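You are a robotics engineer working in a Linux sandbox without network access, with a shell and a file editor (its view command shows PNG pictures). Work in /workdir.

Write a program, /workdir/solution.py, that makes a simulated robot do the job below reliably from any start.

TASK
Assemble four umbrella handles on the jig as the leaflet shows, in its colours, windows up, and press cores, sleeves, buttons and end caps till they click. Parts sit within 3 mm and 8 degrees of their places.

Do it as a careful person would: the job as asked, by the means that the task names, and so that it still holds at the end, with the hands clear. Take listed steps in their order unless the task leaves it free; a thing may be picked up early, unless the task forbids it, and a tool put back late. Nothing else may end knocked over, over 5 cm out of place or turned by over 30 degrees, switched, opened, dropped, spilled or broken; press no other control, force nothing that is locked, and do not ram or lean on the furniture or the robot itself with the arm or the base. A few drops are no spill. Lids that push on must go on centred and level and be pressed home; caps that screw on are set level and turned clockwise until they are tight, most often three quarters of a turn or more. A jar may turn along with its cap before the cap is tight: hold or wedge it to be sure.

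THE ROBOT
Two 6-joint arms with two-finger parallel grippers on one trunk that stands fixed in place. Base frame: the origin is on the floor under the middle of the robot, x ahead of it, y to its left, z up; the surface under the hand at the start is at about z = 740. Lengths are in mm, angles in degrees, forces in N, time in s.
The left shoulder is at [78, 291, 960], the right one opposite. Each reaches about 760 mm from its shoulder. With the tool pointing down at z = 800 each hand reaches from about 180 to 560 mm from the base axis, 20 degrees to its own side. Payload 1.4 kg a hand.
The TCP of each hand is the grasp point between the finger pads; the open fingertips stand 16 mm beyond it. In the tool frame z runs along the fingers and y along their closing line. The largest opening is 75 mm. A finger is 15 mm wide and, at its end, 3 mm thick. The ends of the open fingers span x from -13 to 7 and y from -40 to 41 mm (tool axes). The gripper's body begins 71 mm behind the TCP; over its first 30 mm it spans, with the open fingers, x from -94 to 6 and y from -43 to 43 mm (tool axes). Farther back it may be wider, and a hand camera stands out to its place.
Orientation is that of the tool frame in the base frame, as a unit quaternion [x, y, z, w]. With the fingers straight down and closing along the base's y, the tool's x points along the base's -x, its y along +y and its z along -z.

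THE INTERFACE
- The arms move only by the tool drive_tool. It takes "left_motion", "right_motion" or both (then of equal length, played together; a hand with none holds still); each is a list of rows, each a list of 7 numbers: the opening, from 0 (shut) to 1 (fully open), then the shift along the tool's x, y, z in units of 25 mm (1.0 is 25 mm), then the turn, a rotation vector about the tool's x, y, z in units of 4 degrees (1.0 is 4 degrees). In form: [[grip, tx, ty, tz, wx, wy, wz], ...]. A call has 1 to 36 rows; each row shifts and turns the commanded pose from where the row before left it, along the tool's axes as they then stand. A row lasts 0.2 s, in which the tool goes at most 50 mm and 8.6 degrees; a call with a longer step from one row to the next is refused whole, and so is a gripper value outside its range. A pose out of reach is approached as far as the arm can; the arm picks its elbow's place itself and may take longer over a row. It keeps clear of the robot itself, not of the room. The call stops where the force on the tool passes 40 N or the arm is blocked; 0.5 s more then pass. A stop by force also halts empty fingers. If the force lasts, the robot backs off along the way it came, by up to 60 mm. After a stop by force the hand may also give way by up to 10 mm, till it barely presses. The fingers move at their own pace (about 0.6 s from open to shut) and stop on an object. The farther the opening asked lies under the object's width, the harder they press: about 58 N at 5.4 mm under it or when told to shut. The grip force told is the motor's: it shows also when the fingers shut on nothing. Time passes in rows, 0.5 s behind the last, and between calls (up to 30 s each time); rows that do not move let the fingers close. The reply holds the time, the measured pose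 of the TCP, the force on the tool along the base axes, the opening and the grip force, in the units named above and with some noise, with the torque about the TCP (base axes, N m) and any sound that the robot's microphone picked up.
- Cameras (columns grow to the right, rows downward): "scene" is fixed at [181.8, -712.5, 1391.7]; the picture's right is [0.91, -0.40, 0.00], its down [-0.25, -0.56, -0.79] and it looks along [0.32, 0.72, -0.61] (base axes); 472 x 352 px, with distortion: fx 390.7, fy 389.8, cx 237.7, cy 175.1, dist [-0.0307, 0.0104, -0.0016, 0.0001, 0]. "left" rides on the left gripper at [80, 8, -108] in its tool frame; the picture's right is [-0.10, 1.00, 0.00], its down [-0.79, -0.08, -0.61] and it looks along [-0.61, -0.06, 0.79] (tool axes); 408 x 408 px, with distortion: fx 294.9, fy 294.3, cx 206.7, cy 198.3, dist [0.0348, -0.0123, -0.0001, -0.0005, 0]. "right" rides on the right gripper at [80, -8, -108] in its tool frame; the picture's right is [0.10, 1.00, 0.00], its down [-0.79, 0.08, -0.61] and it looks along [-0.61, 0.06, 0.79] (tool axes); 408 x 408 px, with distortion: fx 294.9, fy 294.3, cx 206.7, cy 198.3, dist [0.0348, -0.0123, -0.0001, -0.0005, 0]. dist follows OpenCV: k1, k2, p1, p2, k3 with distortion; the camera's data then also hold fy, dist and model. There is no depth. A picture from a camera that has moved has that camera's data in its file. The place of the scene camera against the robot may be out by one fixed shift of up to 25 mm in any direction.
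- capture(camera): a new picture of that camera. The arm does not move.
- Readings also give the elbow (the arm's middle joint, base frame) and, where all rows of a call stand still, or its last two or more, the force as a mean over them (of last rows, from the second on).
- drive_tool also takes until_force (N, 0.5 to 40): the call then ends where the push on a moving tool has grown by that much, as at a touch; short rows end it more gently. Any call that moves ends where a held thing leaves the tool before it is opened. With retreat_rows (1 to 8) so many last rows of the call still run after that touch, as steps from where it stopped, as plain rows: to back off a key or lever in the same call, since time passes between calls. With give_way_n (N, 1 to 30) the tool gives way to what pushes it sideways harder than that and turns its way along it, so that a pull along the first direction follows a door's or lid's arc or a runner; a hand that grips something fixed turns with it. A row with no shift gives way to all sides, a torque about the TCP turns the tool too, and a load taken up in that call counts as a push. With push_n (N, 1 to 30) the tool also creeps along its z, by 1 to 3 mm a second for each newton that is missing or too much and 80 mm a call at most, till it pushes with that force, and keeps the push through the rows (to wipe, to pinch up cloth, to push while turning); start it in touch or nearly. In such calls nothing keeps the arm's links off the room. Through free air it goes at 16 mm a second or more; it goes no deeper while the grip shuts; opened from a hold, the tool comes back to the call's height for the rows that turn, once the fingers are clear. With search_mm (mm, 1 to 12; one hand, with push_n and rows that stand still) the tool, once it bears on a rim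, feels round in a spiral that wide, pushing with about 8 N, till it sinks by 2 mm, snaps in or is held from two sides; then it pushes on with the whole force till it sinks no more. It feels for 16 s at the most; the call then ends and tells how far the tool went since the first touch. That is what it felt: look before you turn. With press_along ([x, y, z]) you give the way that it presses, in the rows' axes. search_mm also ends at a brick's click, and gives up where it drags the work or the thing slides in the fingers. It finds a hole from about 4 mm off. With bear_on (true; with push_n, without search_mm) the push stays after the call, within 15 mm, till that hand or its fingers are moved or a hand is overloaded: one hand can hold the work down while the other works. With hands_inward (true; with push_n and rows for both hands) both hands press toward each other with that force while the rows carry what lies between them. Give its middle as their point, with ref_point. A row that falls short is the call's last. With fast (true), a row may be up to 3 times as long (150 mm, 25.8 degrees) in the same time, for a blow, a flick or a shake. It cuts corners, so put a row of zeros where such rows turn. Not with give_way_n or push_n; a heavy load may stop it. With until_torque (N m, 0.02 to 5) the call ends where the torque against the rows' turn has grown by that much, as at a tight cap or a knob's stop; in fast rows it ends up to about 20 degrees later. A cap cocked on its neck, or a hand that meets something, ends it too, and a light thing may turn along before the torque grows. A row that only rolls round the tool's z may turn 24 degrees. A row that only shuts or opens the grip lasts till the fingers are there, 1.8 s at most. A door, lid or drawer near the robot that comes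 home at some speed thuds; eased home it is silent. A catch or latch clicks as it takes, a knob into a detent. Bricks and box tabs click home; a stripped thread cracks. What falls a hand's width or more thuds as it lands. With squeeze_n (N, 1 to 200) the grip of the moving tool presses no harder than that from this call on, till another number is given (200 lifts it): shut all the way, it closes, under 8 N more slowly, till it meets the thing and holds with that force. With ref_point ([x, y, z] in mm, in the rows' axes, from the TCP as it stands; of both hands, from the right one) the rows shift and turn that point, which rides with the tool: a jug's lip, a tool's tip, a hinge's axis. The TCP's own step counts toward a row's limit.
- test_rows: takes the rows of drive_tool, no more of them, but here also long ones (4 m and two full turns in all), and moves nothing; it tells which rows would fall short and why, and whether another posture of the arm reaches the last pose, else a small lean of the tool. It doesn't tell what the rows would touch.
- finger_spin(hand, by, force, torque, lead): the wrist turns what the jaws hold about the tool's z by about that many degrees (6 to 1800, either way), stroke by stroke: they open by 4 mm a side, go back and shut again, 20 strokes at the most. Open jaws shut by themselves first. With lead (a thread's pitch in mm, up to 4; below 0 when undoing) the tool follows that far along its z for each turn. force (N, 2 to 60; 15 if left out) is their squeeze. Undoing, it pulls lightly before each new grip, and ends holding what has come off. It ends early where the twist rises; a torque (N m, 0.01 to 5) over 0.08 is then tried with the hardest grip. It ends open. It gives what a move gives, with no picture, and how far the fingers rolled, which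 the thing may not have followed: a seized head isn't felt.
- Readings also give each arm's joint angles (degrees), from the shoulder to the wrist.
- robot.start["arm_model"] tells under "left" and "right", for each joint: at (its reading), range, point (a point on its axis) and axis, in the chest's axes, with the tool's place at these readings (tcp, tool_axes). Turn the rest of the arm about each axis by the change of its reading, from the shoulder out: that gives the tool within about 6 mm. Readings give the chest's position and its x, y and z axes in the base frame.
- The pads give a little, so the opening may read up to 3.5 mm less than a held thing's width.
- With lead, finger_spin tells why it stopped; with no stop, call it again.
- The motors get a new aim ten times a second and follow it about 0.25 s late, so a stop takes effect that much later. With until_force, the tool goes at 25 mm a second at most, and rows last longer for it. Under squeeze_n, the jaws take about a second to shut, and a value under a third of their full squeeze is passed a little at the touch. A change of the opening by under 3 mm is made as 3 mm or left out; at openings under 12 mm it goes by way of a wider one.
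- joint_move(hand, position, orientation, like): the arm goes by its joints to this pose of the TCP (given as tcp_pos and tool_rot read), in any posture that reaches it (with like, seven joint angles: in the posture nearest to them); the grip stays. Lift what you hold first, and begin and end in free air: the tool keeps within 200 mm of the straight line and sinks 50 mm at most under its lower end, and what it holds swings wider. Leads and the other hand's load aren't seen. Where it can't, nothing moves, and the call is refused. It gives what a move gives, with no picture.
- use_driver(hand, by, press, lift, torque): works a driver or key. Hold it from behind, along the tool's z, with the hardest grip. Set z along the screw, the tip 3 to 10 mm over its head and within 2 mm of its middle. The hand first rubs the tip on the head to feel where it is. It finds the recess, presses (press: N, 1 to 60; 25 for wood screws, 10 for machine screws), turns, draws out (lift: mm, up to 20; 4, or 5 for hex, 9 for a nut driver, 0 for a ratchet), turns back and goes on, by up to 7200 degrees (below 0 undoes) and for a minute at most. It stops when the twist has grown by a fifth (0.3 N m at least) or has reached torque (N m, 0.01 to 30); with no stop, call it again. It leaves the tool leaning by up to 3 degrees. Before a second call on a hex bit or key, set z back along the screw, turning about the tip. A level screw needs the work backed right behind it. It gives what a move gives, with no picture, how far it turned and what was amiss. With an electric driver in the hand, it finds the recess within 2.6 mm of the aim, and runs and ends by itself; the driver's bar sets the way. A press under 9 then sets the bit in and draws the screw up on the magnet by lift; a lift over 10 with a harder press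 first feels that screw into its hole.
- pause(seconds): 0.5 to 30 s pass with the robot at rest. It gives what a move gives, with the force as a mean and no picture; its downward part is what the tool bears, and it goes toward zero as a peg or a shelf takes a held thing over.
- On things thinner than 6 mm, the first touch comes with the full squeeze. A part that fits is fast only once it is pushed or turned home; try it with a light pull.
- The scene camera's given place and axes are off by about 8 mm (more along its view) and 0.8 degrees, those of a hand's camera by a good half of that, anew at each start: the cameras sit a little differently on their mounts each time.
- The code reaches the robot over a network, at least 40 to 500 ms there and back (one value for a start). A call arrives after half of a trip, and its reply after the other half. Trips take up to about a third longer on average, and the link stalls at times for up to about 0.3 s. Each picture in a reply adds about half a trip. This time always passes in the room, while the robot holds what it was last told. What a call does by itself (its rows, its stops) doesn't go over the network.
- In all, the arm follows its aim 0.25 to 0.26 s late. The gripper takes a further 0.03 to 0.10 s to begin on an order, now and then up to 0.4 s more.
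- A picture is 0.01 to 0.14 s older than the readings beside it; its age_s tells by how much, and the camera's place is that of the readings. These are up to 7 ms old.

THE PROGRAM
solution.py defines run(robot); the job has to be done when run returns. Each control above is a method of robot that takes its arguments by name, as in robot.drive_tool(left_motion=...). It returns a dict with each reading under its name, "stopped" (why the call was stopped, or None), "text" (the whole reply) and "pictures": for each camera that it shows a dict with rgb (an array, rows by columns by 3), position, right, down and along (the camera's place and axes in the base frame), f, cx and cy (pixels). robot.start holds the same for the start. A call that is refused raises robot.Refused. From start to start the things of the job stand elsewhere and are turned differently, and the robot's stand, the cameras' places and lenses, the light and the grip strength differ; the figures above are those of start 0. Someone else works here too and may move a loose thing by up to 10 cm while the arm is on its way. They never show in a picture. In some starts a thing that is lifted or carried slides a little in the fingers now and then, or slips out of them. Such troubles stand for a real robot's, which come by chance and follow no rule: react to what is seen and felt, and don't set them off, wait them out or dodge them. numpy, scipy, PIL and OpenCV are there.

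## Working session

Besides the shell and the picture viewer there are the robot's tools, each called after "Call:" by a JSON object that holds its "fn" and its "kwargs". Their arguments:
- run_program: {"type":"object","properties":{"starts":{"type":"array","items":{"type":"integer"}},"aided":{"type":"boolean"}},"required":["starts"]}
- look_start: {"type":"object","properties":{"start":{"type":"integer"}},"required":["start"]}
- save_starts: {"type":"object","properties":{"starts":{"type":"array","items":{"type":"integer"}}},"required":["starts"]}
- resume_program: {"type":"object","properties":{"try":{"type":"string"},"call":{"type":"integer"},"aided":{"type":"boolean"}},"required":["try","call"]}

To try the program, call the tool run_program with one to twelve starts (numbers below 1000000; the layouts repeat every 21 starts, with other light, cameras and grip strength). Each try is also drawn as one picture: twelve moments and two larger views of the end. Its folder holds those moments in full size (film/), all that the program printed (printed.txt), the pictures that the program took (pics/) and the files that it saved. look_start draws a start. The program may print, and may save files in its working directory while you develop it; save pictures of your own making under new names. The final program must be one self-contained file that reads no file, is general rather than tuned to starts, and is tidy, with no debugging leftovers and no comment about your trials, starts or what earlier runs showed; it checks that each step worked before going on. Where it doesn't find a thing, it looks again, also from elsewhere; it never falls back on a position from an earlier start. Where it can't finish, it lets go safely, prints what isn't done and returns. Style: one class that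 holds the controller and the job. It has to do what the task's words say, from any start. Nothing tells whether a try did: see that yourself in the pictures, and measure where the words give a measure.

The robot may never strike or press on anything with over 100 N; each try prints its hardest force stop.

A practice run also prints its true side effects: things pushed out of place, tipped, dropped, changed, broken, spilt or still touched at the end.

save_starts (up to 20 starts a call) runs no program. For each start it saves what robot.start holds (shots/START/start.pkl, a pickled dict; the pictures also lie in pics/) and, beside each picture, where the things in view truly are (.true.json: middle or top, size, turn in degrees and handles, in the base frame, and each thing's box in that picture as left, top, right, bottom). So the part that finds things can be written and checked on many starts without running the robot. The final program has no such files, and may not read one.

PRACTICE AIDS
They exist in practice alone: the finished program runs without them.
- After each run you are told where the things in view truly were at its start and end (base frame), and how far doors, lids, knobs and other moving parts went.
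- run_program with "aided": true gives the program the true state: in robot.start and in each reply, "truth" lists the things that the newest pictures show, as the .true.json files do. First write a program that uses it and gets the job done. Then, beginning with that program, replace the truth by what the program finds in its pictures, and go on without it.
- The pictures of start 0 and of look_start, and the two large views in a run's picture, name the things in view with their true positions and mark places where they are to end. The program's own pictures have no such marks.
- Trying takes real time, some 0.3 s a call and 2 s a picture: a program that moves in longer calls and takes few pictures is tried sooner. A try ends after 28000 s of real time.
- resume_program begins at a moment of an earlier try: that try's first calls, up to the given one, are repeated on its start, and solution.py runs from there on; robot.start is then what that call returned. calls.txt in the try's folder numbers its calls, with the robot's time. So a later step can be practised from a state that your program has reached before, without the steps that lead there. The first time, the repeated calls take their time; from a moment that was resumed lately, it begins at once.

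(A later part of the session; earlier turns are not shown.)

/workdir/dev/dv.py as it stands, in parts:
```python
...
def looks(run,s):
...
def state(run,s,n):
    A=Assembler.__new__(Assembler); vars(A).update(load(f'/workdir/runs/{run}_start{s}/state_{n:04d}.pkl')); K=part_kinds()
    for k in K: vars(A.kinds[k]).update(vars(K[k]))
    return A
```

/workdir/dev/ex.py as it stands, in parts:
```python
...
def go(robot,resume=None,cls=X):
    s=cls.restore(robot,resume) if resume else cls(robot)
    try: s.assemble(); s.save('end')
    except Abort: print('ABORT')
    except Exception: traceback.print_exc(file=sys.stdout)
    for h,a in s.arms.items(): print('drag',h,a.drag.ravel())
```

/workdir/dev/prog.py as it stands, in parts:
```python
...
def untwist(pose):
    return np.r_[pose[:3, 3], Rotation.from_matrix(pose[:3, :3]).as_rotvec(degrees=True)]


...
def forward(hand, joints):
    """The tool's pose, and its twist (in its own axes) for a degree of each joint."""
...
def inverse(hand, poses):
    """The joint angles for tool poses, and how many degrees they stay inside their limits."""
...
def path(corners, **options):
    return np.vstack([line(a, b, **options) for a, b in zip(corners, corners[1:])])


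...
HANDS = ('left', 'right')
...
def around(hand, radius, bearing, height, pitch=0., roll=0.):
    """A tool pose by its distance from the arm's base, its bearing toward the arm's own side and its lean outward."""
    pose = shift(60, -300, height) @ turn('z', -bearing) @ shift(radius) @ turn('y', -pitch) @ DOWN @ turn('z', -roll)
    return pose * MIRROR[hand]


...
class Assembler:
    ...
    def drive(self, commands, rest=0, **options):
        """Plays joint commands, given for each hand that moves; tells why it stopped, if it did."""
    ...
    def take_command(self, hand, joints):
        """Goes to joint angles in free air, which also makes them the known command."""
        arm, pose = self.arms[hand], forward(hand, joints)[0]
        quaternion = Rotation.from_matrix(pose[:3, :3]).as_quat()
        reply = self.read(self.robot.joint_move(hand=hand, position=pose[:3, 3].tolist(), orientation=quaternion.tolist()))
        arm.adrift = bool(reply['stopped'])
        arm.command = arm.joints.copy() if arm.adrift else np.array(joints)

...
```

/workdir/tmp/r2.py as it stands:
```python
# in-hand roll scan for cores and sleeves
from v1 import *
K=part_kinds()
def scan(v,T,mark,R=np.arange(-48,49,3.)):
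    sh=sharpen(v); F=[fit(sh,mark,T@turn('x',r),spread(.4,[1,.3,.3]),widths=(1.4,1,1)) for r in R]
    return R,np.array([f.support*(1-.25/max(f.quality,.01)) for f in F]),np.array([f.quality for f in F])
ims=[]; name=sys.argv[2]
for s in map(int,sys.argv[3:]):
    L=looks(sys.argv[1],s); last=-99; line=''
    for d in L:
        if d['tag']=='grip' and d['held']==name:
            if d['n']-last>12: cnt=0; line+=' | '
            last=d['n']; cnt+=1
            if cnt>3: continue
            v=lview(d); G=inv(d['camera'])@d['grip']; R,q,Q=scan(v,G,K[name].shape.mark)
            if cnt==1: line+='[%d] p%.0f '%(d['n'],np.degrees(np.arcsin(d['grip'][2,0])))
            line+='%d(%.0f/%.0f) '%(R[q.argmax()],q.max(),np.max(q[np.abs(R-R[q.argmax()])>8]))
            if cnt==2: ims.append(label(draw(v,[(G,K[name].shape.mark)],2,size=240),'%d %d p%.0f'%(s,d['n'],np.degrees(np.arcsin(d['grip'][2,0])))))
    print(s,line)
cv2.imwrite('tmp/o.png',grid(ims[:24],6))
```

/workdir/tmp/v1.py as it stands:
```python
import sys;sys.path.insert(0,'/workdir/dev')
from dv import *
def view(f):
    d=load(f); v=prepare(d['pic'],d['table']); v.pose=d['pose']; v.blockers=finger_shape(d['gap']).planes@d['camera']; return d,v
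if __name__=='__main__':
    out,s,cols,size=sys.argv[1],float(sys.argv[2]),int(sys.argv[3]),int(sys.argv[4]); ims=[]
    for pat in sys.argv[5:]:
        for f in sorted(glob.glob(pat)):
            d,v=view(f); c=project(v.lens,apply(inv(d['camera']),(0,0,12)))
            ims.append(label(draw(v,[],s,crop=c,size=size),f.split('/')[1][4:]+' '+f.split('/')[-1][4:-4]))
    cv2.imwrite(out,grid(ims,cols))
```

```bash
cd /workdir && cat > tmp/d3.py <<'EOF'
from v1 import *
for s in map(int,sys.argv[2:]):
    S=sorted(int(f[-8:-4]) for f in glob.glob(f'runs/{sys.argv[1]}_start{s}/state_*.pkl')); print('###',s)
    for n in S[::max(1,len(S)//9)]+S[-1:]:
        A=state(sys.argv[1],s,n); print(n,*[np.round(A.arms[h].drag[0],1) for h in HANDS],'lag',*[np.round(A.arms[h].command-A.arms[h].joints,1) for h in HANDS])
EOF
python tmp/d3.py 025 31 38 43; awk '/^== button 2/{f=1} f' runs/025_start31/out.txt | tail -60 | cut -c1-170 | grep -B22 -A3 "poke .-9.26"
```

```text
### 31
82 [0. 0. 0. 0. 0. 0.] [0. 0. 0. 0. 0. 0.] lag [-0.3 -1.1  0.4 -0.6 -0.7  0.6] [-0.3 -0.8  0.2  0.8  0.4  0.8]
159 [ 0.  -0.   0.1 -0.   0.   0. ] [ 0.1  0.5 -0.6  0.4 -0.   0.1] lag [-0.2 -0.7  0.2 -0.  -0.5 -0.4] [-0.2 -1.5 -1.7  1.3 -0.6 -0.4]
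623 [ 0.1  0.2 -0.6  0.6 -0.1 -0.3] [-0.   0.5 -0.6  0.4 -0.   0. ] lag [-0.  -1.4 -2.1  1.5 -0.2 -0.2] [-0.2 -0.9  0.4  0.8 -0.5 -0.3]
780 [ 0.1 -0.1 -0.1  0.2 -0.  -0.3] [-0.   0.5 -0.5  0.3 -0.   0. ] lag [-0.2 -0.9  0.1  0.7  0.1  0.4] [ 0.2 -1.4 -1.   0.9 -0.4  0.4]
841 [ 0.1 -0.1 -0.   0.1 -0.  -0.3] [-0.   0.6 -0.6  0.5 -0.   0. ] lag [-0.2 -1.7 -1.7  1.2  0.6  0.3] [-0.3 -0.4 -0.3  1.   0.6 -0.3]
894 [ 0.1 -0.2 -0.   0.1 -0.  -0.3] [-0.1  0.6 -0.6  0.6 -0.   0. ] lag [-0.2 -0.1 -0.6  0.6 -0.6 -0.7] [-0.2  1.4 -1.5  1.5 -0.4 -0.4]
947 [ 0.2 -0.3  0.1  0.1 -0.  -0.3] [-0.1  0.5 -0.6  0.6 -0.   0. ] lag [-0.1 -1.2 -0.9  1.1 -0.6  0.4] [-0.3 -0.5 -0.1  0.9 -0.5  0.6]
1408 [ 0.6 -0.6  0.6 -0.5 -0.   0.4] [-0.2  0.2 -0.3  0.2 -0.1  0.1] lag [ 0.8 -0.3  0.8 -0.1  0.2  1.2] [-0.5 -0.9  0.6  0.4  0.5  0.3]
1774 [ 0.6 -0.6  0.6 -0.5 -0.   0.4] [-0.2  0.2 -0.3  0.2 -0.1  0.1] lag [-0.3 -2.6  2.3 -0.6 -1.2  0.8] [ 0.1  1.6 -0.7 -1.   0.9  0.5]
2178 [ 0.6 -0.6  0.6  0.1 -0.1  0.6] [-0.2  0.6 -0.6  0.2  0.5 -0.1] lag [ 0.8 -2.3  0.8  0.8 -0.3  1.3] [ 0.5 -1.1  1.3 -0.6  0.6  1.6]
2196 [ 0.6 -0.6  0.6 -0.6 -0.3  0.6] [-0.2  0.6 -0.6  0.2  0.5 -0.1] lag [ 0.3 -3.   1.9 -0.8 -0.9  1.1] [ 0.5 -0.9  0.5 -0.5  0.6  0.8]
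### 38
76 [0. 0. 0. 0. 0. 0.] [0. 0. 0. 0. 0. 0.] lag [-0.3 -1.4  0.   0.8 -0.6  0.8] [-0.1 -0.6 -0.1  0.9 -0.6  0.7]
228 [-0.2 -0.1 -0.1 -0.  -0.1 -0.1] [ 0.1  0.3 -0.5  0.3 -0.1  0.1] lag [-0.3 -1.7 -1.   0.5 -0.  -0.1] [-0.1 -1.3 -0.3  0.8 -0.4  0.7]
443 [-0.2 -0.1  0.1 -0.1 -0.1 -0.1] [ 0.4  0.3 -0.6  0.4 -0.2  0.2] lag [-0.2 -2.2 -0.  -0.1  0.1 -0.1] [ 0.2 -1.1  1.   0.5 -0.6  0. ]
693 [-0.1 -0.1 -0.1  0.  -0.   0. ] [ 0.3  0.2 -0.5  0.5 -0.1  0.3] lag [-0.2 -1.9 -0.9  0.8  0.   0.2] [ 0.5 -1.4  1.2  0.6 -0.6  0.4]
899 [-0.2 -0.  -0.  -0.2 -0.   0.1] [ 0.2  0.3 -0.6  0.5  0.   0.3] lag [-0.2 -1.8 -0.7  0.1 -0.   0.3] [ 0.4 -0.8  0.4  0.9 -0.4  0.9]
1076 [-0.6  0.4  0.2 -0.5 -0.6 -0.6] [ 0.3  0.6 -0.6  0.6  0.1  0.4] lag [-0.   0.  -0.3  0.3 -0.   1.4] [ 0.3 -0.5  0.5  1.3 -0.3  0.1]
1187 [ 0.3  0.1  0.1 -0.4  0.3  0.1] [ 0.6  0.3 -0.3  0.5 -0.6  0.6] lag [ 0.2 -1.9 -0.   0.3 -0.1  0.1] [ 0.  -0.8  0.7  1.3 -0.9  0.4]
1281 [ 0.1 -0.1  0.1 -0.2  0.4 -0.3] [ 0.5  0.3 -0.6  0.4 -0.6  0.6] lag [-0.4  0.6 -0.6  0.3 -0.3  0.3] [ 0.1 -1.2 -4.6  3.6 -1.4  0.6]
1425 [ 0.  -0.2  0.5 -0.3  0.  -0.2] [ 0.2 -0.6  0.6 -0.6 -0.6  0.5] lag [-0.1 -0.9  0.8  0.1 -0.3 -0.3] [ 0.1 -3.5  3.  -0.2 -0.1  0.1]
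1522 [ 0.  -0.2  0.5 -0.3  0.  -0.2] [ 0.4 -0.5  0.6 -0.  -0.6  0.5] lag [-0.1 -0.9  0.8  0.1 -0.3 -0.3] [-0.  -2.   0.3  1.2 -1.   0.9]
1696 [-0.1 -0.   0.2  0.  -0.1 -0.3] [ 0.6  0.2 -0.2  0.3 -0.1  0.6] lag [-0.4  0.6 -0.6  0.5 -0.5  0.3] [ 1.1 -1.8 -2.5  2.7 -0.9  1.2]
1785 [ 0.1 -0.1  0.2 -0.1  0.  -0. ] [ 0.6  0.2 -0.2  0.3 -0.1  0.6] lag [-0.8 -0.3 -0.3 -0.4 -1.  -1.4] [ 0.4 -1.3  1.3  1.5 -1.3  0.1]
### 43
78 [0. 0. 0. 0. 0. 0.] [0. 0. 0. 0. 0. 0.] lag [-0.2  1.  -1.3  0.7  0.3 -0.7] [-0.2 -1.1  0.9  0.3 -0.7  0.7]
134 [-0.   0.5 -0.2 -0.2  0.5 -0. ] [ 0.   0.1 -0.1  0.1  0.  -0. ] lag [-0.5 -1.3 -1.4  1.2  0.1 -0.6] [-0.1 -1.1  0.6  0.7 -0.5 -0.3]
190 [-0.1  0.6 -0.4  0.6 -0.1 -0.1] [ 0.1  0.3 -0.2  0.3 -0.2 -0.5] lag [-0.3 -0.7 -2.8  1.9 -0.8 -0.7] [-0.2 -0.9  0.6  0.6 -0.7 -0.2]
470 [ 0.  -0.1 -0.1  0.2 -0.2 -0.2] [-0.1  0.6 -0.6  0.6 -0.  -0.2] lag [ 0.1 -0.1 -1.5  0.4  0.3 -0.3] [-0.1 -0.9 -3.1  1.9  0.1 -0.1]
629 [ 0.   0.  -0.4  0.4 -0.1 -0.2] [-0.2  0.5 -0.6  0.6  0.  -0.3] lag [-0.4 -0.2 -0.1  0.9  0.5 -0.5] [-0.1 -1.2 -2.1  1.4  0.  -0.1]
715 [ 0.   0.  -0.3  0.6  0.3 -0.4] [ 0.2  0.6 -0.6  0.6  0.2 -0.6] lag [-0.2 -0.4 -0.2 -0.   0.3 -0.6] [-0.3  0.2 -5.5  3.6  0.3 -0.5]
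789 [ 0.2  0.4 -0.1  0.6 -0.  -0.3] [ 0.   0.5 -0.6  0.4  0.1 -0.6] lag [-0.4 -0.5 -1.9  1.3  0.5  0.6] [-0.1 -1.3 -1.5  0.9  0.  -0.3]
1204 [ 0.  -0.2  0.6 -0.5 -0.3 -0.5] [ 0.   0.5 -0.6  0.4  0.1 -0.6] lag [-0.1 -1.3 -0.4  0.1 -0.4 -0.3] [ 0.3 -0.2 -0.6  1.3 -0.7 -0.4]
1365 [ 0.1 -0.1 -0.3  0.3  0.1 -0.1] [ 0.   0.5 -0.6  0.4  0.1 -0.6] lag [-0.  -1.4 -1.6  1.1  0.2 -0. ] [ 0.  -1.2 -0.1  1.7 -1.3  0.1]
1580 [ 0.1  0.5 -0.6  0.6  0.1 -0.2] [ 0.5 -0.6  0.6  0.2 -0.5  0.1] lag [-0.3 -0.9  0.2  1.   0.5 -0.8] [ 1.  -3.  -0.1  0.7  0.   0.5]
1753 [ 0.2  0.1 -0.4  0.5  0.4 -0. ] [ 0.5 -0.6  0.6  0.3 -0.5  0.1] lag [-0.2 -1.1 -1.6  1.8  0.3 -0. ] [-0.1 -1.3 -0.1  1.1 -1.2 -0.4]
1814 [ 0.   0.4 -0.6  0.5  0.3 -0.2] [ 0.5 -0.6  0.6  0.3 -0.5  0.1] lag [ 0.7 -0.5 -0.5  1.5 -0.5 -0. ] [-0.1 -1.3 -0.1  1.1 -1.2 -0.4]
   nudge (2.2, 1.3) 1.5 (-2.2 0.3) r[ 2.4 -4.   0.1]
  entered[2083] [0. 0.]
   jig[2087] True Q 0.72 [-1.36  0.87 -0.92  0.07  0.16  0.14]
   settle 3.15 in 3
   poke [-9.26 -6.21 -3.01]
   nudge (4, 2) 
  press[2101] False at [14.  0. -0.] of 35.0 [-45.44 -33.75 -50.62]
  BUTTON[2086] False  | true black button (495 29 804) yaw -180.0 tilt 1 seat [485.38  23.3  802.85]
```

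```bash
cd /workdir && ls runs/025_start43 | head -20; sed -n 700,716p runs/025_start43/calls.txt | cut -c1-200; cat > tmp/d4.py <<'EOF'
from v1 import *
for s,n in ((43,715),(43,190),(43,470),(43,1580),(38,1281),(38,1425),(31,1774),(31,2196)):
    A=state('025',s,n)
    for h in HANDS:
        a=A.arms[h]; print(s,n,h,a.joints.round(0),(a.command-a.joints).round(1),inverse(h,forward(h,a.command)[0])[1].round(1),a.adrift)
EOF
python tmp/d4.py; grep -h "REPLY" runs/025*/out.txt | sed 's/.*REPLY//' | sed 's/[0-9]\+/N/g' | cut -c1-150 | sort | uniq -c | sort -rn | head -30
```

```text
calls.txt
film
film.png
looks.pkl
out.txt
pics
printed.txt
solution.py
start.pkl
state_0078.pkl
state_0093.pkl
state_0112.pkl
state_0123.pkl
state_0134.pkl
state_0153.pkl
state_0162.pkl
state_0172.pkl
state_0190.pkl
state_0238.pkl
state_0289.pkl
700 1329.9 s capture
701 1364.3 s drive_tool
702 1369.6 s drive_tool
703 1369.8 s capture
704 1371.3 s drive_tool
705 1371.5 s capture
706 1373.1 s drive_tool
707 1373.2 s capture
708 1374.4 s drive_tool
709 1375.5 s drive_tool
710 1376.6 s drive_tool
711 1377.7 s drive_tool
712 1378.8 s drive_tool
713 1379.9 s drive_tool
714 1381.2 s drive_tool
715 1383.7 s drive_tool
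716 1388.7 s drive_tool
43 715 left [-23.   9. 101.  72.  92.   1.] [-0.2 -0.4 -0.2 -0.   0.3 -0.6] 11.7 False
43 715 right [ 25.  65.  42.  41.  55. -48.] [-0.3  0.2 -5.5  3.6  0.3 -0.5] 0.2 False
43 190 left [ 13.  59.  50.  62.  92. -78.] [-0.3 -0.7 -2.8  1.9 -0.8 -0.7] 10.9 False
43 190 right [-26.   6. 104.  67.  90.  -2.] [-0.2 -0.9  0.6  0.6 -0.7 -0.2] 16.1 False
43 470 left [-24.   9. 102.  73.  91.   1.] [ 0.1 -0.1 -1.5  0.4  0.3 -0.3] 10.6 False
43 470 right [36. 61. 49. 57. 99. 35.] [-0.1 -0.9 -3.1  1.9  0.1 -0.1] 9.7 False
43 1580 left [-24.  11. 100.  73.  91.   2.] [-0.3 -0.9  0.2  1.   0.5 -0.8] 10.2 False
43 1580 right [35. 61. 39. 67. 98. 35.] [ 1.  -3.  -0.1  0.7  0.   0.5] 2.9 False
38 1281 left [-26.   3. 108.  68.  91.  -1.] [-0.4  0.6 -0.6  0.3 -0.3  0.3] 15.7 False
38 1281 right [62. 50. 64. 47. 92. 10.] [ 0.1 -1.2 -4.6  3.6 -1.4  0.6] 23.6 False
38 1425 left [-26.   2. 108.  68.  91.  -0.] [-0.1 -0.9  0.8  0.1 -0.3 -0.3] 16.2 False
38 1425 right [-31.  61.  40.  70.  98.  65.] [ 0.1 -3.5  3.  -0.2 -0.1  0.1] 7.3 False
31 1774 left [-24.   8. 103.  67.  94.   1.] [-0.3 -2.6  2.3 -0.6 -1.2  0.8] 18.1 False
31 1774 right [47. 40. 87. 20. 99. 17.] [ 0.1  1.6 -0.7 -1.   0.9  0.5] 50.1 False
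31 2196 left [-34.  35.  88.  57.  90. -28.] [ 0.3 -3.   1.9 -0.8 -0.9  1.1] 27.9 False
31 2196 right [-25.  10.  99.  72.  91.   2.] [ 0.5 -0.9  0.5 -0.5  0.6  0.8] 12.8 False
    101  heard: snap
     16  the left forearm leant on something, up to N N
      8  stopped in row N (left hand): the arm was blocked; the commanded pose is now the measured one
      4  right hand out of reach, approached as far as the arm can: row N (row N: the arm would meet the robot's body; short by N.N mm and N.N degrees)
      3  stopped in row N (left hand): the held thing left the tool; the commanded pose is now the measured one
      3  stopped in row N (left hand): the force on the tool passed its limit at N N (the readings are from after the stop); the commanded pose is now the mea
      3  left hand out of reach, approached as far as the arm can: row N (row N: the arm would meet the robot's body; short by N.N mm and N.N degrees)
      2  the left forearm leant on something, up to N N | stopped in row N (left hand): the arm was blocked (forearm on something outside); the commanded pose
      1  the left forearm leant on something, up to N N | stopped in row N (left hand): the arm was blocked; the commanded pose is now the measured one
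      1  stopped in row N (right hand): the force on the tool passed its limit at N N (the readings are from after the stop); the commanded pose is now the me
      1  stopped in row N (right hand): the arm was blocked (hand on something outside); the commanded pose is now the measured one
      1  heard: snap | stopped in row N (left hand): the arm was blocked; the commanded pose is now the measured one
```

```bash
cd /workdir && cp solution.py dev/wrap.py && cat solution.py && cat > solution.py <<'EOF'
import sys;sys.path.insert(0,'/workdir/dev')
from ex import *
import re
class Y(X):
    def probe(s,tag):
        out=[]
        for h in HANDS:
            a=s.arms[h]; P=forward(h,a.command)[0]; res=[]
            for G in (around(h,720,0,950),):
                v=untwist(inv(P)@G)/[25,25,25,4,4,4]
                r=s.robot.r.test_rows(**{h+'_motion':[[1.,*v.tolist()]]}); m=re.findall(r'short by ([\d.]+) mm and ([\d.]+)',r['text'])
                if tag=='start': print(r['text'])
                res.append(m[:1])
            out.append('%s %s lag %s'%(h[0],res,np.round(a.command-a.joints,1)))
        print(tag,*out)
    def home(s,hands=HANDS):
        for st in ((330,0,930),(260,25,950)): s.drive({h:[(inverse(h,around(h,*st))[0],1.)] for h in hands},2)
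    def assemble(s):
        s.home(); s.probe('start')
        for h in HANDS: s.take_command(h,s.arms[h].command); s.home(); s.probe('synced '+h)
        for e in (50,44,40,37,35):
            for h in HANDS[1:]:
                q=np.array([0,45.,e,150-45-e,90,0]); s.drive({h:[(q,1.)]},2); print('  elbow',e,np.round(q-s.arms[h].joints,1))
            s.home(); s.probe('after %d'%e)
        h='right'; s.take_command(h,s.arms[h].command); s.home(); s.probe('synced')
        for k in range(3):
            s.drive({h:[(inverse(h,around(h,*st))[0],1.) for st in ((230,-28,930,-12,60),(470,-18,950,30,-80),(260,25,950,0,0))]},1)
        s.home(); s.probe('long moves')
        q=s.arms[h].command; 
        for k in range(3): s.drive({h:[(q+(0,-3,-3,-27,0,0),.6),(q+(2,0,0,0,20,0),.6),(q,1.)]})
        s.home(); s.probe('wrist')
        r=s.drive({h:[(inverse(h,around(h,330,0,930))[0],1.)]},until_force=.5); print(r); s.take_command(h,inverse(h,around(h,260,25,950))[0]); s.probe('stop'); s.home(); s.probe('home')
def run(robot): go(robot,cls=Y)
EOF
```

```text
import sys;sys.path.insert(0,'/workdir/dev')
from ex import *
def run(robot): go(robot)
```

Call:
{"fn": "run_program", "kwargs": {"starts": [43], "aided": true}}

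```text
start 43: the program ran to its end; ended at 113 s after 69 calls; force stops 0; side effects: none; picture: runs/026_start43/film.png
truly, at the start (base frame, mm): beige catch middle [588.0, -144.0, 753.0], turned 40.0 degrees; beige catch middle [533.0, -87.0, 753.0], turned 83.0 degrees; beige catch middle [398.0, -38.0, 753.0], turned -128.0 degrees; beige catch middle [402.0, 122.0, 753.0], turned -38.0 degrees; sprung core middle [360.0, -104.0, 767.0], turned -179.0 degrees; sprung core middle [361.0, -166.0, 767.0], turned -179.0 degrees; sprung core middle [362.0, -228.0, 767.0], turned -179.0 degrees; sprung core middle [363.0, -290.0, 767.0], turned -179.0 degrees; black grip sleeve middle [365.0, 267.0, 770.0], turned -178.0 degrees; blue grip sleeve middle [361.0, 391.0, 770.0], turned -178.0 degrees; pink grip sleeve middle [363.0, 329.0, 770.0], turned -178.0 degrees; teal grip sleeve middle [367.0, 205.0, 770.0], turned -178.0 degrees; red button middle [581.0, 18.0, 744.0], turned 13.0 degrees; white button middle [296.0, -248.0, 744.0], turned 32.0 degrees; yellow button middle [571.0, -297.0, 744.0], turned 143.0 degrees; end cap middle [520.0, 375.0, 770.0], turned -152.0 degrees
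truly, at the end (base frame, mm): beige catch middle [588.0, -144.0, 753.0], turned 40.0 degrees; beige catch middle [533.0, -87.0, 753.0], turned 83.0 degrees; beige catch middle [398.0, -38.0, 753.0], turned -128.0 degrees; beige catch middle [402.0, 122.0, 753.0], turned -38.0 degrees; sprung core middle [360.0, -104.0, 767.0], turned -179.0 degrees; sprung core middle [361.0, -166.0, 767.0], turned -179.0 degrees; sprung core middle [362.0, -228.0, 767.0], turned -179.0 degrees; sprung core middle [363.0, -290.0, 767.0], turned -179.0 degrees; black grip sleeve middle [365.0, 267.0, 770.0], turned -178.0 degrees; blue grip sleeve middle [361.0, 391.0, 770.0], turned -178.0 degrees; pink grip sleeve middle [363.0, 329.0, 770.0], turned -178.0 degrees; teal grip sleeve middle [367.0, 205.0, 770.0], turned -178.0 degrees; red button middle [581.0, 18.0, 744.0], turned 13.0 degrees; white button middle [296.0, -248.0, 744.0], turned 32.0 degrees; yellow button middle [571.0, -297.0, 744.0], turned 143.0 degrees; end cap middle [520.0, 375.0, 770.0], turned -152.0 degrees
```

```bash
cd /workdir && cut -c1-420 runs/026_start43/out.txt
```

```text
left hand would fall short: row 1 (row 1: joint 4 at its end (1 is at the shoulder); short by 312.0 mm and 16.0 degrees; no clear posture reaches the last pose from here)
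right hand would fall short: row 1 (row 1: joint 4 at its end (1 is at the shoulder); short by 314.0 mm and 16.0 degrees; no clear posture reaches the last pose from here)
start l [[('312.0', '16.0')]] lag [-0.3 -0.7  0.2  0.8 -0.2 -0.6] r [[('314.0', '16.0')]] lag [ 0.  -1.1  0.5 -0.3 -0.7  0.1]
synced left l [[('315.0', '16.0')]] lag [-0.1 -0.9  1.   0.2 -0.1 -0.4] r [[('312.0', '16.0')]] lag [ 0.3 -1.   0.3  0.2 -0.4  0.2]
synced right l [[('315.0', '16.0')]] lag [-0.1 -0.7  0.9  0.3 -0.1 -0.2] r [[('315.0', '16.0')]] lag [ 0.6 -1.5  1.3 -0.2 -0.4  0.5]
  elbow 50 [-0.   1.4 -1.5 -0.5 -0.2 -0.2]
after 50 l [[('315.0', '16.0')]] lag [-0.2 -1.3  0.7  0.6 -0.  -0.5] r [[('312.0', '16.0')]] lag [ 0.1 -0.9  0.4  0.  -0.4  0.5]
  elbow 44 [-0.3  1.1 -0.8 -0.8 -0.2 -0.2]
after 44 l [[('315.0', '16.0')]] lag [ 0.  -1.   1.   0.3 -0.  -0.4] r [[('315.0', '16.0')]] lag [ 0.1 -1.   1.2 -0.4 -0.4  0.4]
  elbow 40 [-0.1  0.7 -0.5 -0.2 -0.2 -0.2]
after 40 l [[('315.0', '16.0')]] lag [-0.6 -0.9  0.3  0.8 -0.1 -0.5] r [[('315.0', '16.0')]] lag [-0.6 -1.1  1.1 -0.8 -0.4 -0.1]
  elbow 37 [-0.   1.8 -2.   1.4 -0.1 -0.6]
after 37 l [[('315.0', '16.0')]] lag [-0.  -0.6  0.7  0.2 -0.1 -0.4] r [[('314.0', '16.0')]] lag [-0.3 -0.6  0.4 -0.3 -0.3  0.1]
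  elbow 35 [-0.   0.8 -0.1  0.  -0.1 -0.5]
after 35 l [[('312.0', '16.0')]] lag [ 0.3 -0.3  0.   0.8 -0.  -0.2] r [[('315.0', '16.0')]] lag [ 0.1 -1.   1.3 -1.  -0.3  0.3]
synced l [[('315.0', '16.0')]] lag [-0.4 -0.7  0.4  0.7 -0.  -0.5] r [[('315.0', '16.0')]] lag [-0.4 -1.4  1.3 -0.3 -0.3  0.2]
long moves l [[('315.0', '16.0')]] lag [-0.1 -0.9  0.6  0.6  0.  -0.3] r [[('317.0', '16.0')]] lag [-0.1 -1.4  0.8  0.2  0.3  0.1]
wrist l [[('315.0', '16.0')]] lag [ 0.3 -1.8  1.6  0.4 -0.  -0.1] r [[('315.0', '16.0')]] lag [ 0.2 -1.2  0.6 -0.  -0.4  0.1]
   [40] REPLY stopped in row 1 (right hand): the force on the tool changed by as much as was asked; the commanded pose now lies on the row's line, as far along as the tool got
stopped in row 1 (right hand): the force on the tool changed by as much as was asked; the commanded pose now lies on the row's line, as far along as the tool got
stop l [[('321.0', '16.0')]] lag [ 0.3 -1.8  1.6  0.5 -0.1 -0.1] r [[('314.0', '16.0')]] lag [-0.3 -1.1  0.6 -0.1 -0.5  0.1]
home l [[('321.0', '16.0')]] lag [ 0.2 -2.6  2.4  0.7 -0.1 -0.4] r [[('314.0', '16.0')]] lag [ 0.1 -0.8  0.5 -0.2 -0.4  0.2]
== end  call 43 t 113 cpu 2 MB 92
drag left [0. 0. 0. 0. 0. 0. 0. 0. 0. 0. 0. 0.]
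drag right [0. 0. 0. 0. 0. 0. 0. 0. 0. 0. 0. 0.]
```

```bash
cd /workdir && for s in 43 38 31; do echo "## $s"; grep -E "REPLY" runs/025_start$s/out.txt | grep -v "heard: snap$" | cut -c1-160; done; cat > tmp/d5.py <<'EOF'
from v1 import *
L=looks('025',43); last=0
for d in L:
    if d['h']=='right' and d['tag']=='look' and d['n']>60 and d['n']<800 and (d['n']-last>6):
        last=d['n']; P,Q=forward('right',d['c'])[0],forward('right',d['q'])[0]; print(d['n'],d['q'].round(0),(d['c']-d['q']).round(1),(P-Q)[:3,3].round(1),d['held'])
EOF
python tmp/d5.py
```

```text
## 43
   [1042] REPLY stopped in row 2 (left hand): the arm was blocked; the commanded pose is now the measured one
   [1064] REPLY stopped in row 1 (left hand): the arm was blocked; the commanded pose is now the measured one
## 38
   [1059] REPLY the left forearm leant on something, up to 12 N
   [1061] REPLY the left forearm leant on something, up to 9 N
   [1063] REPLY the left forearm leant on something, up to 24 N
   [1065] REPLY the left forearm leant on something, up to 33 N | stopped in row 6 (left hand): the arm was blocked (forearm on something outside); the commande
   [1066] REPLY the left forearm leant on something, up to 7 N
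   [1070] REPLY the left forearm leant on something, up to 14 N
   [1074] REPLY the left forearm leant on something, up to 23 N | stopped in row 14 (left hand): the arm was blocked (forearm on something outside); the command
   [1079] REPLY the left forearm leant on something, up to 10 N
   [1081] REPLY the left forearm leant on something, up to 8 N
   [1235] REPLY the left forearm leant on something, up to 36 N | stopped in row 8 (left hand): the arm was blocked; the commanded pose is now the measured one
   [1236] REPLY the left forearm leant on something, up to 9 N
## 31
   [1142] REPLY stopped in row 2 (left hand): the arm was blocked; the commanded pose is now the measured one
   [1340] REPLY stopped in row 1 (right hand): the arm was blocked (hand on something outside); the commanded pose is now the measured one
61 [  46.   49.   62.   41.   84. -104.] [ 0.2 -1.6  0.4 -0.6 -0.5 -0.7] [ 0.   4.5 15.4] None
73 [ 37.  57.  50.  54.  91. -85.] [-0.2  1.5 -1.3  0.7  0.8 -0.8] [ 2.3 -3.4 -7.5] None
85 [ 31.  59.  47.  55.  94. 104.] [-0.2  1.7 -0.8  0.5  0.6  0.3] [  1.   -4.4 -13. ] None
115 [32. 55. 56. 41. 90.  0.] [-0.1  1.4 -0.3 -0.5  0.7 -0.4] [  2.5  -2.5 -10.7] None
137 [ 29.  49.  62.  41.  83. -16.] [-0.1  1.4 -1.6  0.1  0.7 -0.5] [ 5.7 -0.4 -3.9] None
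145 [ 25.  71.  47.  40.  80. 107.] [ 0.5  2.  -0.8 -0.2  0.9  0.3] [ -3.2   1.9 -16.3] None
165 [  35.   62.   42.   58.   86. -102.] [ 0.1  2.  -2.1  1.1  1.3 -0.6] [ 1.9 -1.6 -8. ] None
193 [ 35.  24. 100.  53.  95.  48.] [ 0.1  1.5 -2.   0.2  0.8  0.8] [ 8.   4.  -1.2] None
241 [ 27.  15. 113.  45.  87. -34.] [ 0.4  1.   0.5 -0.6  0.9 -0.4] [-1.1 -1.3 -6.8] None
292 [ 12.   9. 119.  48.  95.  85.] [ 0.6  0.8  0.4 -0.4  1.   0.9] [-1.8 -0.  -6.2] None
300 [ 17.  14. 145. -10.  98.  13.] [ 0.2  0.8 -1.1 -0.6 -0.7  0.2] [7.3 6.  1.1] None
307 [ 17.   6. 142.   1.  98.  13.] [ 0.3 -0.8 -1.3  0.8  0.4  0.4] [7.2 3.2 8.9] core
314 [ 46.  60.  59.  35. 111.  42.] [-0.3  1.6 -1.5  1.   0.9 -0.4] [ 3.1 -4.8 -7.8] core
327 [ 46.  60.  60.  35. 110.  43.] [-0.3 -1.5 -0.3 -0.4 -0.6  0.3] [ 6.1  4.5 16.5] core
335 [ 46.  59.  60.  35. 110.  43.] [-0.4 -1.5 -0.4  1.4 -0.8  0.6] [ 1.2 -0.2 13.9] core
343 [ 46.  59.  61.  35. 109.  43.] [-0.4 -1.4 -0.6  1.1 -0.5  0.5] [ 3.3  1.  14.9] core
351 [ 47.  59.  60.  36. 110.  43.] [ 0.1 -1.4 -0.2  1.  -0.6  0.5] [-1.4  3.1 13.2] core
359 [ 47.  60.  59.  36. 110.  43.] [ 0.2 -1.6 -0.1 -0.3 -0.4  0.6] [ 1.8  7.2 15.9] core
367 [ 47.  60.  59.  36. 110.  43.] [ 0.2 -1.7  0.4 -0.7  0.9  0.4] [ 4.6  3.8 15.9] core
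375 [ 47.  59.  59.  36. 110.  43.] [ 0.3 -1.6  0.5 -1.   1.1  0.3] [ 4.5  4.3 14.5] core
398 [ -1.   8. 120.  46.  95.  58.] [ 0.4 -0.6  0.1  0.4 -0.7  1.1] [-1.1  4.9  2.7] None
406 [  3.  21. 131.  13.  91.   1.] [ 0.3  0.9  0.2 -0.4  0.9  0.5] [-2.8 -0.7 -4.9] None
415 [37. 60. 57. 51. 99. 36.] [-0.5  1.7 -2.6  1.5 -0.7 -0.5] [ 3.1 -1.  -3.3] core
422 [36. 61. 55. 52. 98. 35.] [-0.2  0.7 -0.1  0.1 -0.2 -0.4] [-0.9 -2.5 -5.9] core
431 [37. 61. 55. 52. 99. 36.] [ 0.2 -1.5 -0.5  0.2  0.9  0.4] [ 5.1  3.4 15.4] core
439 [37. 61. 54. 53. 99. 35.] [ 0.2 -1.4 -0.2 -0.1  0.9  0.6] [ 4.7  3.3 13.3] core
448 [37. 61. 55. 53. 99. 36.] [ 0.2 -1.4 -1.4  1.4  0.8  0.5] [ 4.8  2.8 18.1] core
552 [ 28.  51.  58.  59. 102.  55.] [-0.2  1.2 -1.   0.5  1.1  0.5] [ 2.9 -4.  -5.1] None
560 [ 20.  54.  75.  34.  62. -60.] [ 0.1  1.6 -0.2 -0.3 -0.7 -0.7] [ -3.4   2.  -11.6] None
567 [ 46.  59.  47.  48. 111.  40.] [-0.1  1.9 -1.6  0.1  1.   0.4] [ 4.1 -0.8 -9.2] catch
574 [ 46.  60.  49.  43. 112.  40.] [ 0.1 -0.9 -0.6 -0.2  0.7 -0.7] [ 4.3  2.1 13.1] catch
582 [ 16.  53.  56.  53.  87. -14.] [ 0.1 -0.7 -1.3  1.8 -0.8 -0.8] [-0.9  2.3 11.2] None
590 [ 16.  63.  57.  38.  81. -23.] [-0.4  1.9 -0.7  0.  -0.7  0.4] [ -2.   -2.5 -13.6] None
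599 [ 16.  60.  54.  43.  82. -23.] [-0.2 -1.7 -1.8  1.5  0.5  0.1] [ 7.4 -1.4 24.1] catch
609 [ 37.  55.  59.  47. 103.  36.] [-0.3  0.7 -0.8  0.8  0.7  0.3] [ 1.8 -4.4 -2.9] catch
629 [ 37.  53.  58.  49. 102.  34.] [-0.1 -1.2 -2.1  1.4  0.  -0.1] [ 5.6  2.4 21. ] None
637 [ 24.  66.  52.  30.  57. -48.] [ 0.1  1.9 -2.1 -0.1  0.7  0.3] [ 4.7  1.4 -7.4] None
677 [ 33.  48.  64.  40.  84. -57.] [-0.3  2.1 -3.2  1.4  0.8 -1.1] [ 8.1 -1.6 -2.5] None
691 [ 31.  58.  57.  33.  80. -18.] [-0.4  2.1 -1.6  0.5 -0.1 -1. ] [  2.9  -3.6 -12.2] None
703 [ 27.  69.  38.  41.  58. -46.] [-0.1  2.7 -4.4  2.1 -0.4 -0.8] [ 3.6  1.1 -3.9] None
741 [32. 58. 57. 31. 86. -9.] [-0.2  1.6 -0.9  0.2  0.6 -0.8] [  2.   -3.8 -10.7] None
769 [ 23.  60.  56.  35.  56. -51.] [-0.1  2.7 -2.8  1.3 -0.9 -0.8] [  1.    2.  -10.8] None
782 [ 23.  64.  54.  31.  56. -49.] [-0.4 -0.9 -1.8  2.5 -1.2 -1. ] [ 2.1 -0.3 16.8] button
```

```bash
cd /workdir && cp dev/wrap.py solution.py && python tmp/r2.py 025 sleeve 28 40 31 29 36 38 39 43 37 27
```

```text
28  | [1611] p-0 0(20/5) 0(17/10) 0(21/8)  | [1666] p-0 0(19/9) 3(21/10) 0(21/11)  | [1714] p11 -3(22/10) 0(25/9) 0(25/8) 
40  | [1723] p10 -3(22/12) 0(23/13) 0(25/12)  | [1792] p11 0(22/10) 0(26/15) 0(26/13)  | [1842] p11 0(22/12)  | [1862] p11 -36(14/14) -42(21/12) -39(26/13)  | [1937] p44 -12(22/16) -12(16/16)  | [1984] p44 -12(22/16) -24(14/14) -3(13/13)  | [2066] p12 -3(22/16) -3(24/19) 0(25/15) 
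31  | [965] p6 0(16/11) 0(14/7) 0(19/10)  | [1052] p5 0(21/10) 0(20/10) 0(24/9)  | [1109] p6 -3(24/13) 0(22/10) 0(27/10) 
29  | [1552] p13 0(22/13) 0(20/12) -3(20/12)  | [1714] p11 0(23/11) 0(21/12) 0(25/13)  | [1922] p-12 0(17/10)  | [1969] p-1 6(12/8)  | [2016] p0 -48(-0/-0)  | [2140] p12 0(20/13) 0(27/14) 0(26/13) 
36  | [978] p11 -3(18/14) 0(23/13) 0(25/15)  | [1068] p11 0(22/13) 0(24/13) 0(26/15)  | [1121] p11 -3(21/10) 0(23/12) 0(27/13)  | [1169] p11 0(19/12) 0(25/14) 0(26/14) 
38  | [597] p19 3(15/10) -48(6/6) 0(22/13)  | [659] p12 -3(18/9) 3(19/8) 0(24/9)  | [708] p11 0(22/11) 0(26/10) 0(25/9)  | [762] p18 0(15/13) 0(18/14) 0(26/11) 
39  | [1127] p12 -3(20/12) 0(17/9) 0(23/12)  | [1199] p11 -3(24/13) 0(24/11) 0(25/10)  | [1280] p11 -3(22/12) 0(23/6) 0(27/12) 
43  | [809] p12 0(21/12) 0(21/14) -3(25/12)  | [892] p10 0(24/12) -3(22/11) 0(25/13)  | [941] p11 -3(21/12) 0(26/14) 0(26/10)  | [1003] p10 -39(18/11) -39(25/14) -39(22/13)  | [1067] p47 -18(21/19) -42(16/14) -6(11/8)  | [1134] p47 -15(13/10) -42(14/13) -42(14/13)  | [1238] p-1 -48(-0/-0)  | [1259] p18 0(22/13) -3(24/11) -3(24/8) 
37  | [717] p11 0(19/12) 0(19/10) 0(24/9)  | [761] p5 -3(17/11) 0(17/10) 0(24/11)  | [814] p12 0(20/11) -3(22/11) 0(25/10)  | [875] p23 6(16/15) 45(17/15) 0(25/12) 
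27  | [652] p-6 0(16/10) -3(15/7) 0(13/6)  | [696] p-0 0(22/11) 3(21/10) 3(19/19)  | [756] p46 -39(16/14) -30(15/14)  | [806] p-1 -3(20/17) 3(24/18) 3(22/20)  | [855] p-6 3(24/16) 0(20/18) 36(15/12) 
```

```bash
cd /workdir && grep -B4 -A6 "robot's body" runs/025_start39/out.txt | cut -c1-230 | head -60; grep -l "robot's body" runs/02[3-5]*/out.txt
```

```text
   [1338] REPLY heard: snap
  press[1339] True at [16. -0. -0.] of 23.5 [ 1.68  0.09 -0.03]
  MOUNTED sleeve 2 clicks 7
== button 0  call 1342 t 2411 cpu 208 MB 295
   [1346] REPLY right hand out of reach, approached as far as the arm can: row 8 (row 8: the arm would meet the robot's body; short by 2.0 mm and 4.0 degrees)
Trying again: the arm met something on its way
   in steer < move < travel < look_at < inspect < fit_part < persist call 1346
   [1348] REPLY right hand out of reach, approached as far as the arm can: row 1 (row 1: the arm would meet the robot's body; short by 5.0 mm and 1.0 degrees)
   in steer < move < travel < look_at < inspect < fit_part < persist call 1348
   [1350] REPLY right hand out of reach, approached as far as the arm can: row 1 (row 1: the arm would meet the robot's body; short by 5.0 mm and 1.0 degrees)
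   in steer < move < travel < look_at < inspect < fit_part < persist call 1350
   [1352] REPLY right hand out of reach, approached as far as the arm can: row 1 (row 1: the arm would meet the robot's body; short by 5.0 mm and 1.0 degrees)
Stopped: the arm met something on its way
Not done: catch of handle 4, sleeve of handle 4, button of handle 1, button of handle 2, button of handle 3, button of handle 4, cap of handle 1, cap of handle 2, cap of handle 3, cap of handle 4
== end  call 1352 t 2428 cpu 209 MB 295
drag left [ 0.06  0.6  -0.6   0.6   0.2   0.1  -0.02 -0.13  0.3   0.08 -0.09  0.07]
drag right [ 0.1   0.39 -0.6   0.59  0.04  0.05  0.01 -0.13 -0.05  0.16  0.15 -0.07]
runs/025_start28/out.txt
runs/025_start39/out.txt
```

```bash
cd /workdir && for s in 28 31 36 38 39 40 29 43 37 27; do echo "#### $s"; grep -E "^==|Trying|Not done|Stopped|ABORT|Trace|All four|STAGED|STOCK|NONE" runs/025_start$s/out.txt | awk '/^==/{printf "%s%s@%s ", substr($2,1,3), ($3=="call"?"":$3), ($3=="call"?$4:$5); next} /STAGED/{printf "S "; next} /STOCK/{printf "SURVEY "; next} /NONE/{printf "NONE "; next} {sub(/Trying again: the /,""); printf "[%s] ", substr($0,1,26)}' | fold -w 240; echo; done
```

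```text
#### 28
SURVEY SURVEY cle@122 S cor0@142 cor1@280 cor2@321 cor3@373 [fingers do not get round t] cor3@391 [fingers do not get round t] cor3@409 cat0@455 [catch does not go down] cat0@524 NONE cat0@536 [catch does not go in] cat0@667 [catch is not w
here it was ] cat0@675 [fingers missed the catch] cat0@692 S cat0@718 [arm met something on its w] cat0@727 S cat0@752 [catch does not go in] cat0@885 [fingers missed the catch] cat0@904 S cat0@933 S cat0@957 [catch does not go in] cat0@108
7 [catch does not go in] cat1@1222 cat2@1264 [fingers do not get round t] cat2@1283 [fingers do not get round t] cat2@1301 S cat2@1329 cat3@1380 SURVEY NONE cat3@1438 [arm met something on its w] cat3@1442 SURVEY [arm met something on its w
] cat3@1498 SURVEY sle1@1592 sle2@1651 sle3@1699 but1@1740 [arm met something on its w] but1@1763 NONE but1@1777 SURVEY NONE but1@1834 SURVEY [fingers do not get round t] but1@1898 S but1@2027 [fingers missed the button] but1@2048 S but1@20
75 [fingers do not get round t] but1@2095 S but1@2123 S but1@2151 [ABORT] 
#### 31
SURVEY cle@82 [catch is not where it was ] cle@93 [catch is not where it was ] cle@103 [catch is not where it was ] cle@113 [catch is not where it was ] cle@123 [catch is not where it was ] cle@132 [catch is not where it was ] cle@150 [catc
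h is not where it was ] cle@159 [catch is not where it was ] cor0@168 cor1@312 cor2@361 cor3@415 cat0@457 cat1@540 cat2@623 [catch is not where it was ] cat2@641 [catch is not where it was ] cat2@651 [catch is not where it was ] cat2@661 NO
NE cat2@673 S cat2@693 cat3@724 SURVEY [catch is not where it was ] cat3@780 [catch is not where it was ] cat3@798 [Trying again: no hand can ] cat3@805 [catch is not where it was ] cat3@813 [Trying again: no hand can ] cat3@819 [Trying aga
in: no hand can ] cat3@825 [catch is not where it was ] cat3@834 [Trying again: no hand can ] cat3@841 [Trying again: no hand can ] cat3@847 [Trying again: no hand can ] cat3@853 [Trying again: no hand can ] cat3@859 [catch is not where it 
was ] cat3@868 [catch is not where it was ] cat3@877 [catch is not where it was ] cle@888 [Trying again: no hand can ] cle@894 [Trying again: no hand can ] cle@901 [Trying again: no hand can ] cle@908 [Trying again: no hand can ] cle@919 [T
rying again: no hand can ] cle@926 [Trying again: no hand can ] cle@933 [catch is not where it was ] cle@941 [Trying again: no hand can ] sle0@947 sle1@1034 sle2@1090 but0@1163 S but0@1193 but1@1250 [fingers missed the button] [fingers miss
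ed the button] [fingers missed the button] but1@1395 NONE but1@1408 SURVEY NONE but1@1467 SURVEY NONE but1@1528 SURVEY NONE but1@1588 SURVEY [Trying again: no hand can ] but1@1641 NONE but1@1653 SURVEY NONE but1@1714 SURVEY NONE but1@1774 S
URVEY NONE but1@1834 SURVEY NONE but1@1893 SURVEY NONE but1@1953 SURVEY [button is not where it was] but1@2014 NONE but2@2027 [fingers do not get round t] S but2@2152 S but2@2178 [fingers do not get round t] but2@2196 [ABORT] 
#### 36
SURVEY cle@73 [arm met something on its w] cle@90 [fingers do not get round t] cle@110 [arm met something on its w] cle@121 [fingers do not get round t] cle@141 [fingers do not get round t] cle@159 [fingers do not get round t] cle@177 [fing
ers do not get round t] cle@195 [arm met something on its w] cor0@206 cor1@319 cor2@386 cor3@438 cat0@485 cat1@520 [fingers do not get round t] cat1@539 S cat1@564 cat2@593 S cat2@620 cat3@667 S cat3@694 cle@829 [Trying again: no hand can ]
 cle@840 [Trying again: no hand can ] cle@854 NONE SURVEY NONE cle@925 [Trying again: no hand can ] cle@931 S sle0@959 sle1@1049 sle2@1106 sle3@1155 but0@1213 S but0@1235 but1@1304 SURVEY but2@1407 NONE but2@1420 SURVEY NONE but2@1477 SURVE
Y NONE but2@1536 SURVEY NONE but2@1593 SURVEY NONE but2@1652 SURVEY NONE but2@1711 SURVEY [Trying again: no hand can ] but2@1770 NONE but2@1782 SURVEY NONE but2@1839 SURVEY NONE but2@1897 SURVEY NONE but2@1955 SURVEY NONE but2@2012 SURVEY N
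ONE but2@2069 SURVEY NONE but3@2127 [fingers do not get round t] but3@2146 [fingers do not get round t] but3@2165 [fingers do not get round t] but3@2184 [fingers do not get round t] [ABORT] 
#### 38
SURVEY cle@76 S [button is not where it was] cle@109 [button is not where it was] cle@123 S cor0@153 S cor0@179 cor1@228 cor2@284 cor3@332 cat0@377 cat1@411 cat2@443 cat3@523 S cat3@545 sle0@580 sle1@641 sle2@693 sle3@748 but0@799 S but0@82
3 [button is not where it was] but0@832 but1@899 S but1@1012 S but1@1040 [fingers do not get round t] but1@1058 [arm met something on its w] but1@1067 [arm met something on its w] but1@1076 S but1@1101 [fingers do not get round t] but1@1120
 S but1@1143 [fingers do not get round t] but1@1161 S but1@1187 [fingers do not get round t] but1@1205 S but1@1230 [arm met something on its w] but1@1237 S but2@1261 [fingers do not get round t] but2@1281 but3@1348 [fingers do not get round
 t] but3@1368 [fingers do not get round t] but3@1387 [fingers do not get round t] but3@1406 [fingers do not get round t] but3@1425 [fingers missed the button] but3@1446 [fingers do not get round t] but3@1465 [fingers do not get round t] but
3@1484 [fingers do not get round t] but3@1503 [fingers do not get round t] but3@1522 [fingers do not get round t] but3@1541 [fingers do not get round t] but3@1559 S but3@1653 S but3@1676 [fingers do not get round t] cap0@1696 cap2@1744 [Not
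 done: button of handle] end@1785 
#### 39
SURVEY cle@78 [Trying again: a pose is ou] cle@91 [button is not where it was] cle@101 cor0@109 cor1@159 cor2@207 cor3@257 cat0@306 cat1@356 cat2@403 cat3@434 NONE cat3@446 SURVEY NONE cat3@506 SURVEY NONE cat3@566 SURVEY NONE cat3@626 SURV
EY NONE cat3@686 SURVEY cat3@733 SURVEY cat3@780 SURVEY cat3@827 SURVEY cat3@874 SURVEY cat3@921 SURVEY cat3@968 SURVEY cat3@1015 SURVEY cat3@1062 SURVEY sle0@1109 sle1@1181 sle2@1264 but0@1342 [arm met something on its w] [Stopped: the arm
 met somet] [Not done: catch of handle ] end@1352 
#### 40
SURVEY SURVEY cle@128 S cor0@152 cor1@196 S cor1@220 cor2@270 cor3@313 cat0@356 [catch does not go in] cat0@481 [catch does not go in] cat0@593 [catch does not go in] cat0@709 [catch does not go in] cat0@821 [catch does not go in] cat0@939 
[catch does not go down] cat0@1061 NONE cat0@1073 S cat0@1094 NONE cat0@1106 [fingers do not get round t] cat0@1124 S cat0@1146 S cat0@1172 [catch does not go in] cat0@1307 [catch does not go in] cat1@1443 [fingers missed the catch] cat1@14
62 S cat1@1489 cat2@1524 [fingers do not get round t] cat2@1543 S cat2@1570 cat3@1621 SURVEY sle1@1704 sle2@1774 sle3@1828 [arm met something on its w] sle3@1846 [sleeve does not go home] sle3@2047 but1@2102 [ABORT] 
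#### 29
SURVEY cle@93 S [catch is not where it was ] cle@127 [catch is not where it was ] cle@135 [catch is not where it was ] cle@147 [catch is not where it was ] cle@158 S NONE SURVEY NONE cor0@254 [core does not go in] cor0@393 cor1@542 S cor1@5
64 cor2@606 cor3@650 cat0@704 cat1@774 cat2@806 cat3@836 SURVEY NONE cat3@896 SURVEY NONE cat3@956 SURVEY cat3@1003 SURVEY NONE cat3@1063 SURVEY cat3@1110 SURVEY cat3@1157 SURVEY cat3@1204 SURVEY cat3@1251 SURVEY cat3@1298 SURVEY cat3@1345 
SURVEY cat3@1392 SURVEY cat3@1439 SURVEY cat3@1486 SURVEY sle0@1533 sle1@1695 [sleeve does not go in] sle1@1844 [fingers do not get round t] sle1@1864 [fingers do not get round t] sle1@1884 [fingers do not get round t] sle1@1902 S sle1@1930
 [fingers do not get round t] sle1@1949 S sle1@1977 [fingers do not get round t] sle1@1996 S sle1@2024 [fingers do not get round t] sle1@2043 [fingers do not get round t] sle1@2061 [fingers do not get round t] sle1@2081 [fingers do not get 
round t] sle1@2101 [fingers do not get round t] sle2@2121 [ABORT] 
#### 43
SURVEY cle@78 [button is not where it was] cle@93 [fingers do not get round t] cle@112 [button is not where it was] cle@123 [button is not where it was] cle@134 [fingers do not get round t] cle@153 [button is not where it was] cle@162 [butt
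on is not where it was] cle@172 [fingers do not get round t] cor0@190 cor1@238 cor2@289 cor3@396 cat0@470 cat1@512 cat2@549 cat3@580 cle@629 [fingers do not get round t] cle@647 S [button is not where it was] cle@683 [Trying again: a pose i
s ou] cle@695 [fingers do not get round t] cle@715 [fingers do not get round t] cle@734 [fingers do not get round t] cle@753 [button is not where it was] cle@762 S sle0@789 sle1@878 sle2@927 sle3@987 [sleeve does not go home] sle3@1204 [fin
gers do not get round t] sle3@1222 S sle3@1244 but0@1298 but1@1365 S but1@1393 but2@1453 but3@1511 cap0@1580 [fingers do not get round t] cap0@1599 cap1@1657 cap2@1698 cap3@1753 [All four handles are assem] end@1814 
#### 37
SURVEY cle@75 S [button is not where it was] cle@111 S [button is not where it was] cle@148 [button is not where it was] cle@156 [button is not where it was] cle@164 [button is not where it was] cle@174 [fingers do not get round t] cle@192 
[button is not where it was] cle@200 S cor0@227 cor1@279 cor2@332 cor3@377 cat0@431 cat1@519 cat2@571 S cat2@597 cat3@632 S cat3@653 sle0@701 sle1@747 sle2@799 sle3@857 but0@917 but1@972 but2@1036 but3@1108 cap0@1169 cap1@1215 cap2@1260 cap
3@1306 [All four handles are assem] end@1359 
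#### 27
SURVEY NONE SURVEY cor0@139 cor1@190 S cor1@212 cor2@261 cor3@311 cat0@352 cat1@390 cat2@487 S cat2@511 cat3@560 sle0@635 sle1@680 sle2@788 sle3@841 but0@883 S but0@911 but1@973 S but1@1000 but2@1056 S but2@1077 but3@1145 [button does not g
o in] but3@1283 S but3@1380 [fingers do not get round t] but3@1398 S but3@1419 S but3@1442 S but3@1463 [button does not go in] but3@1602 S but3@1719 S but3@1747 S but3@1774 [fingers do not get round t] but3@1792 [button is not where it was]
 but3@1802 [fingers do not get round t] but3@1820 [fingers do not get round t] cap0@1838 cap1@1882 cap2@1951 [Not done: button of handle] end@1999 
```

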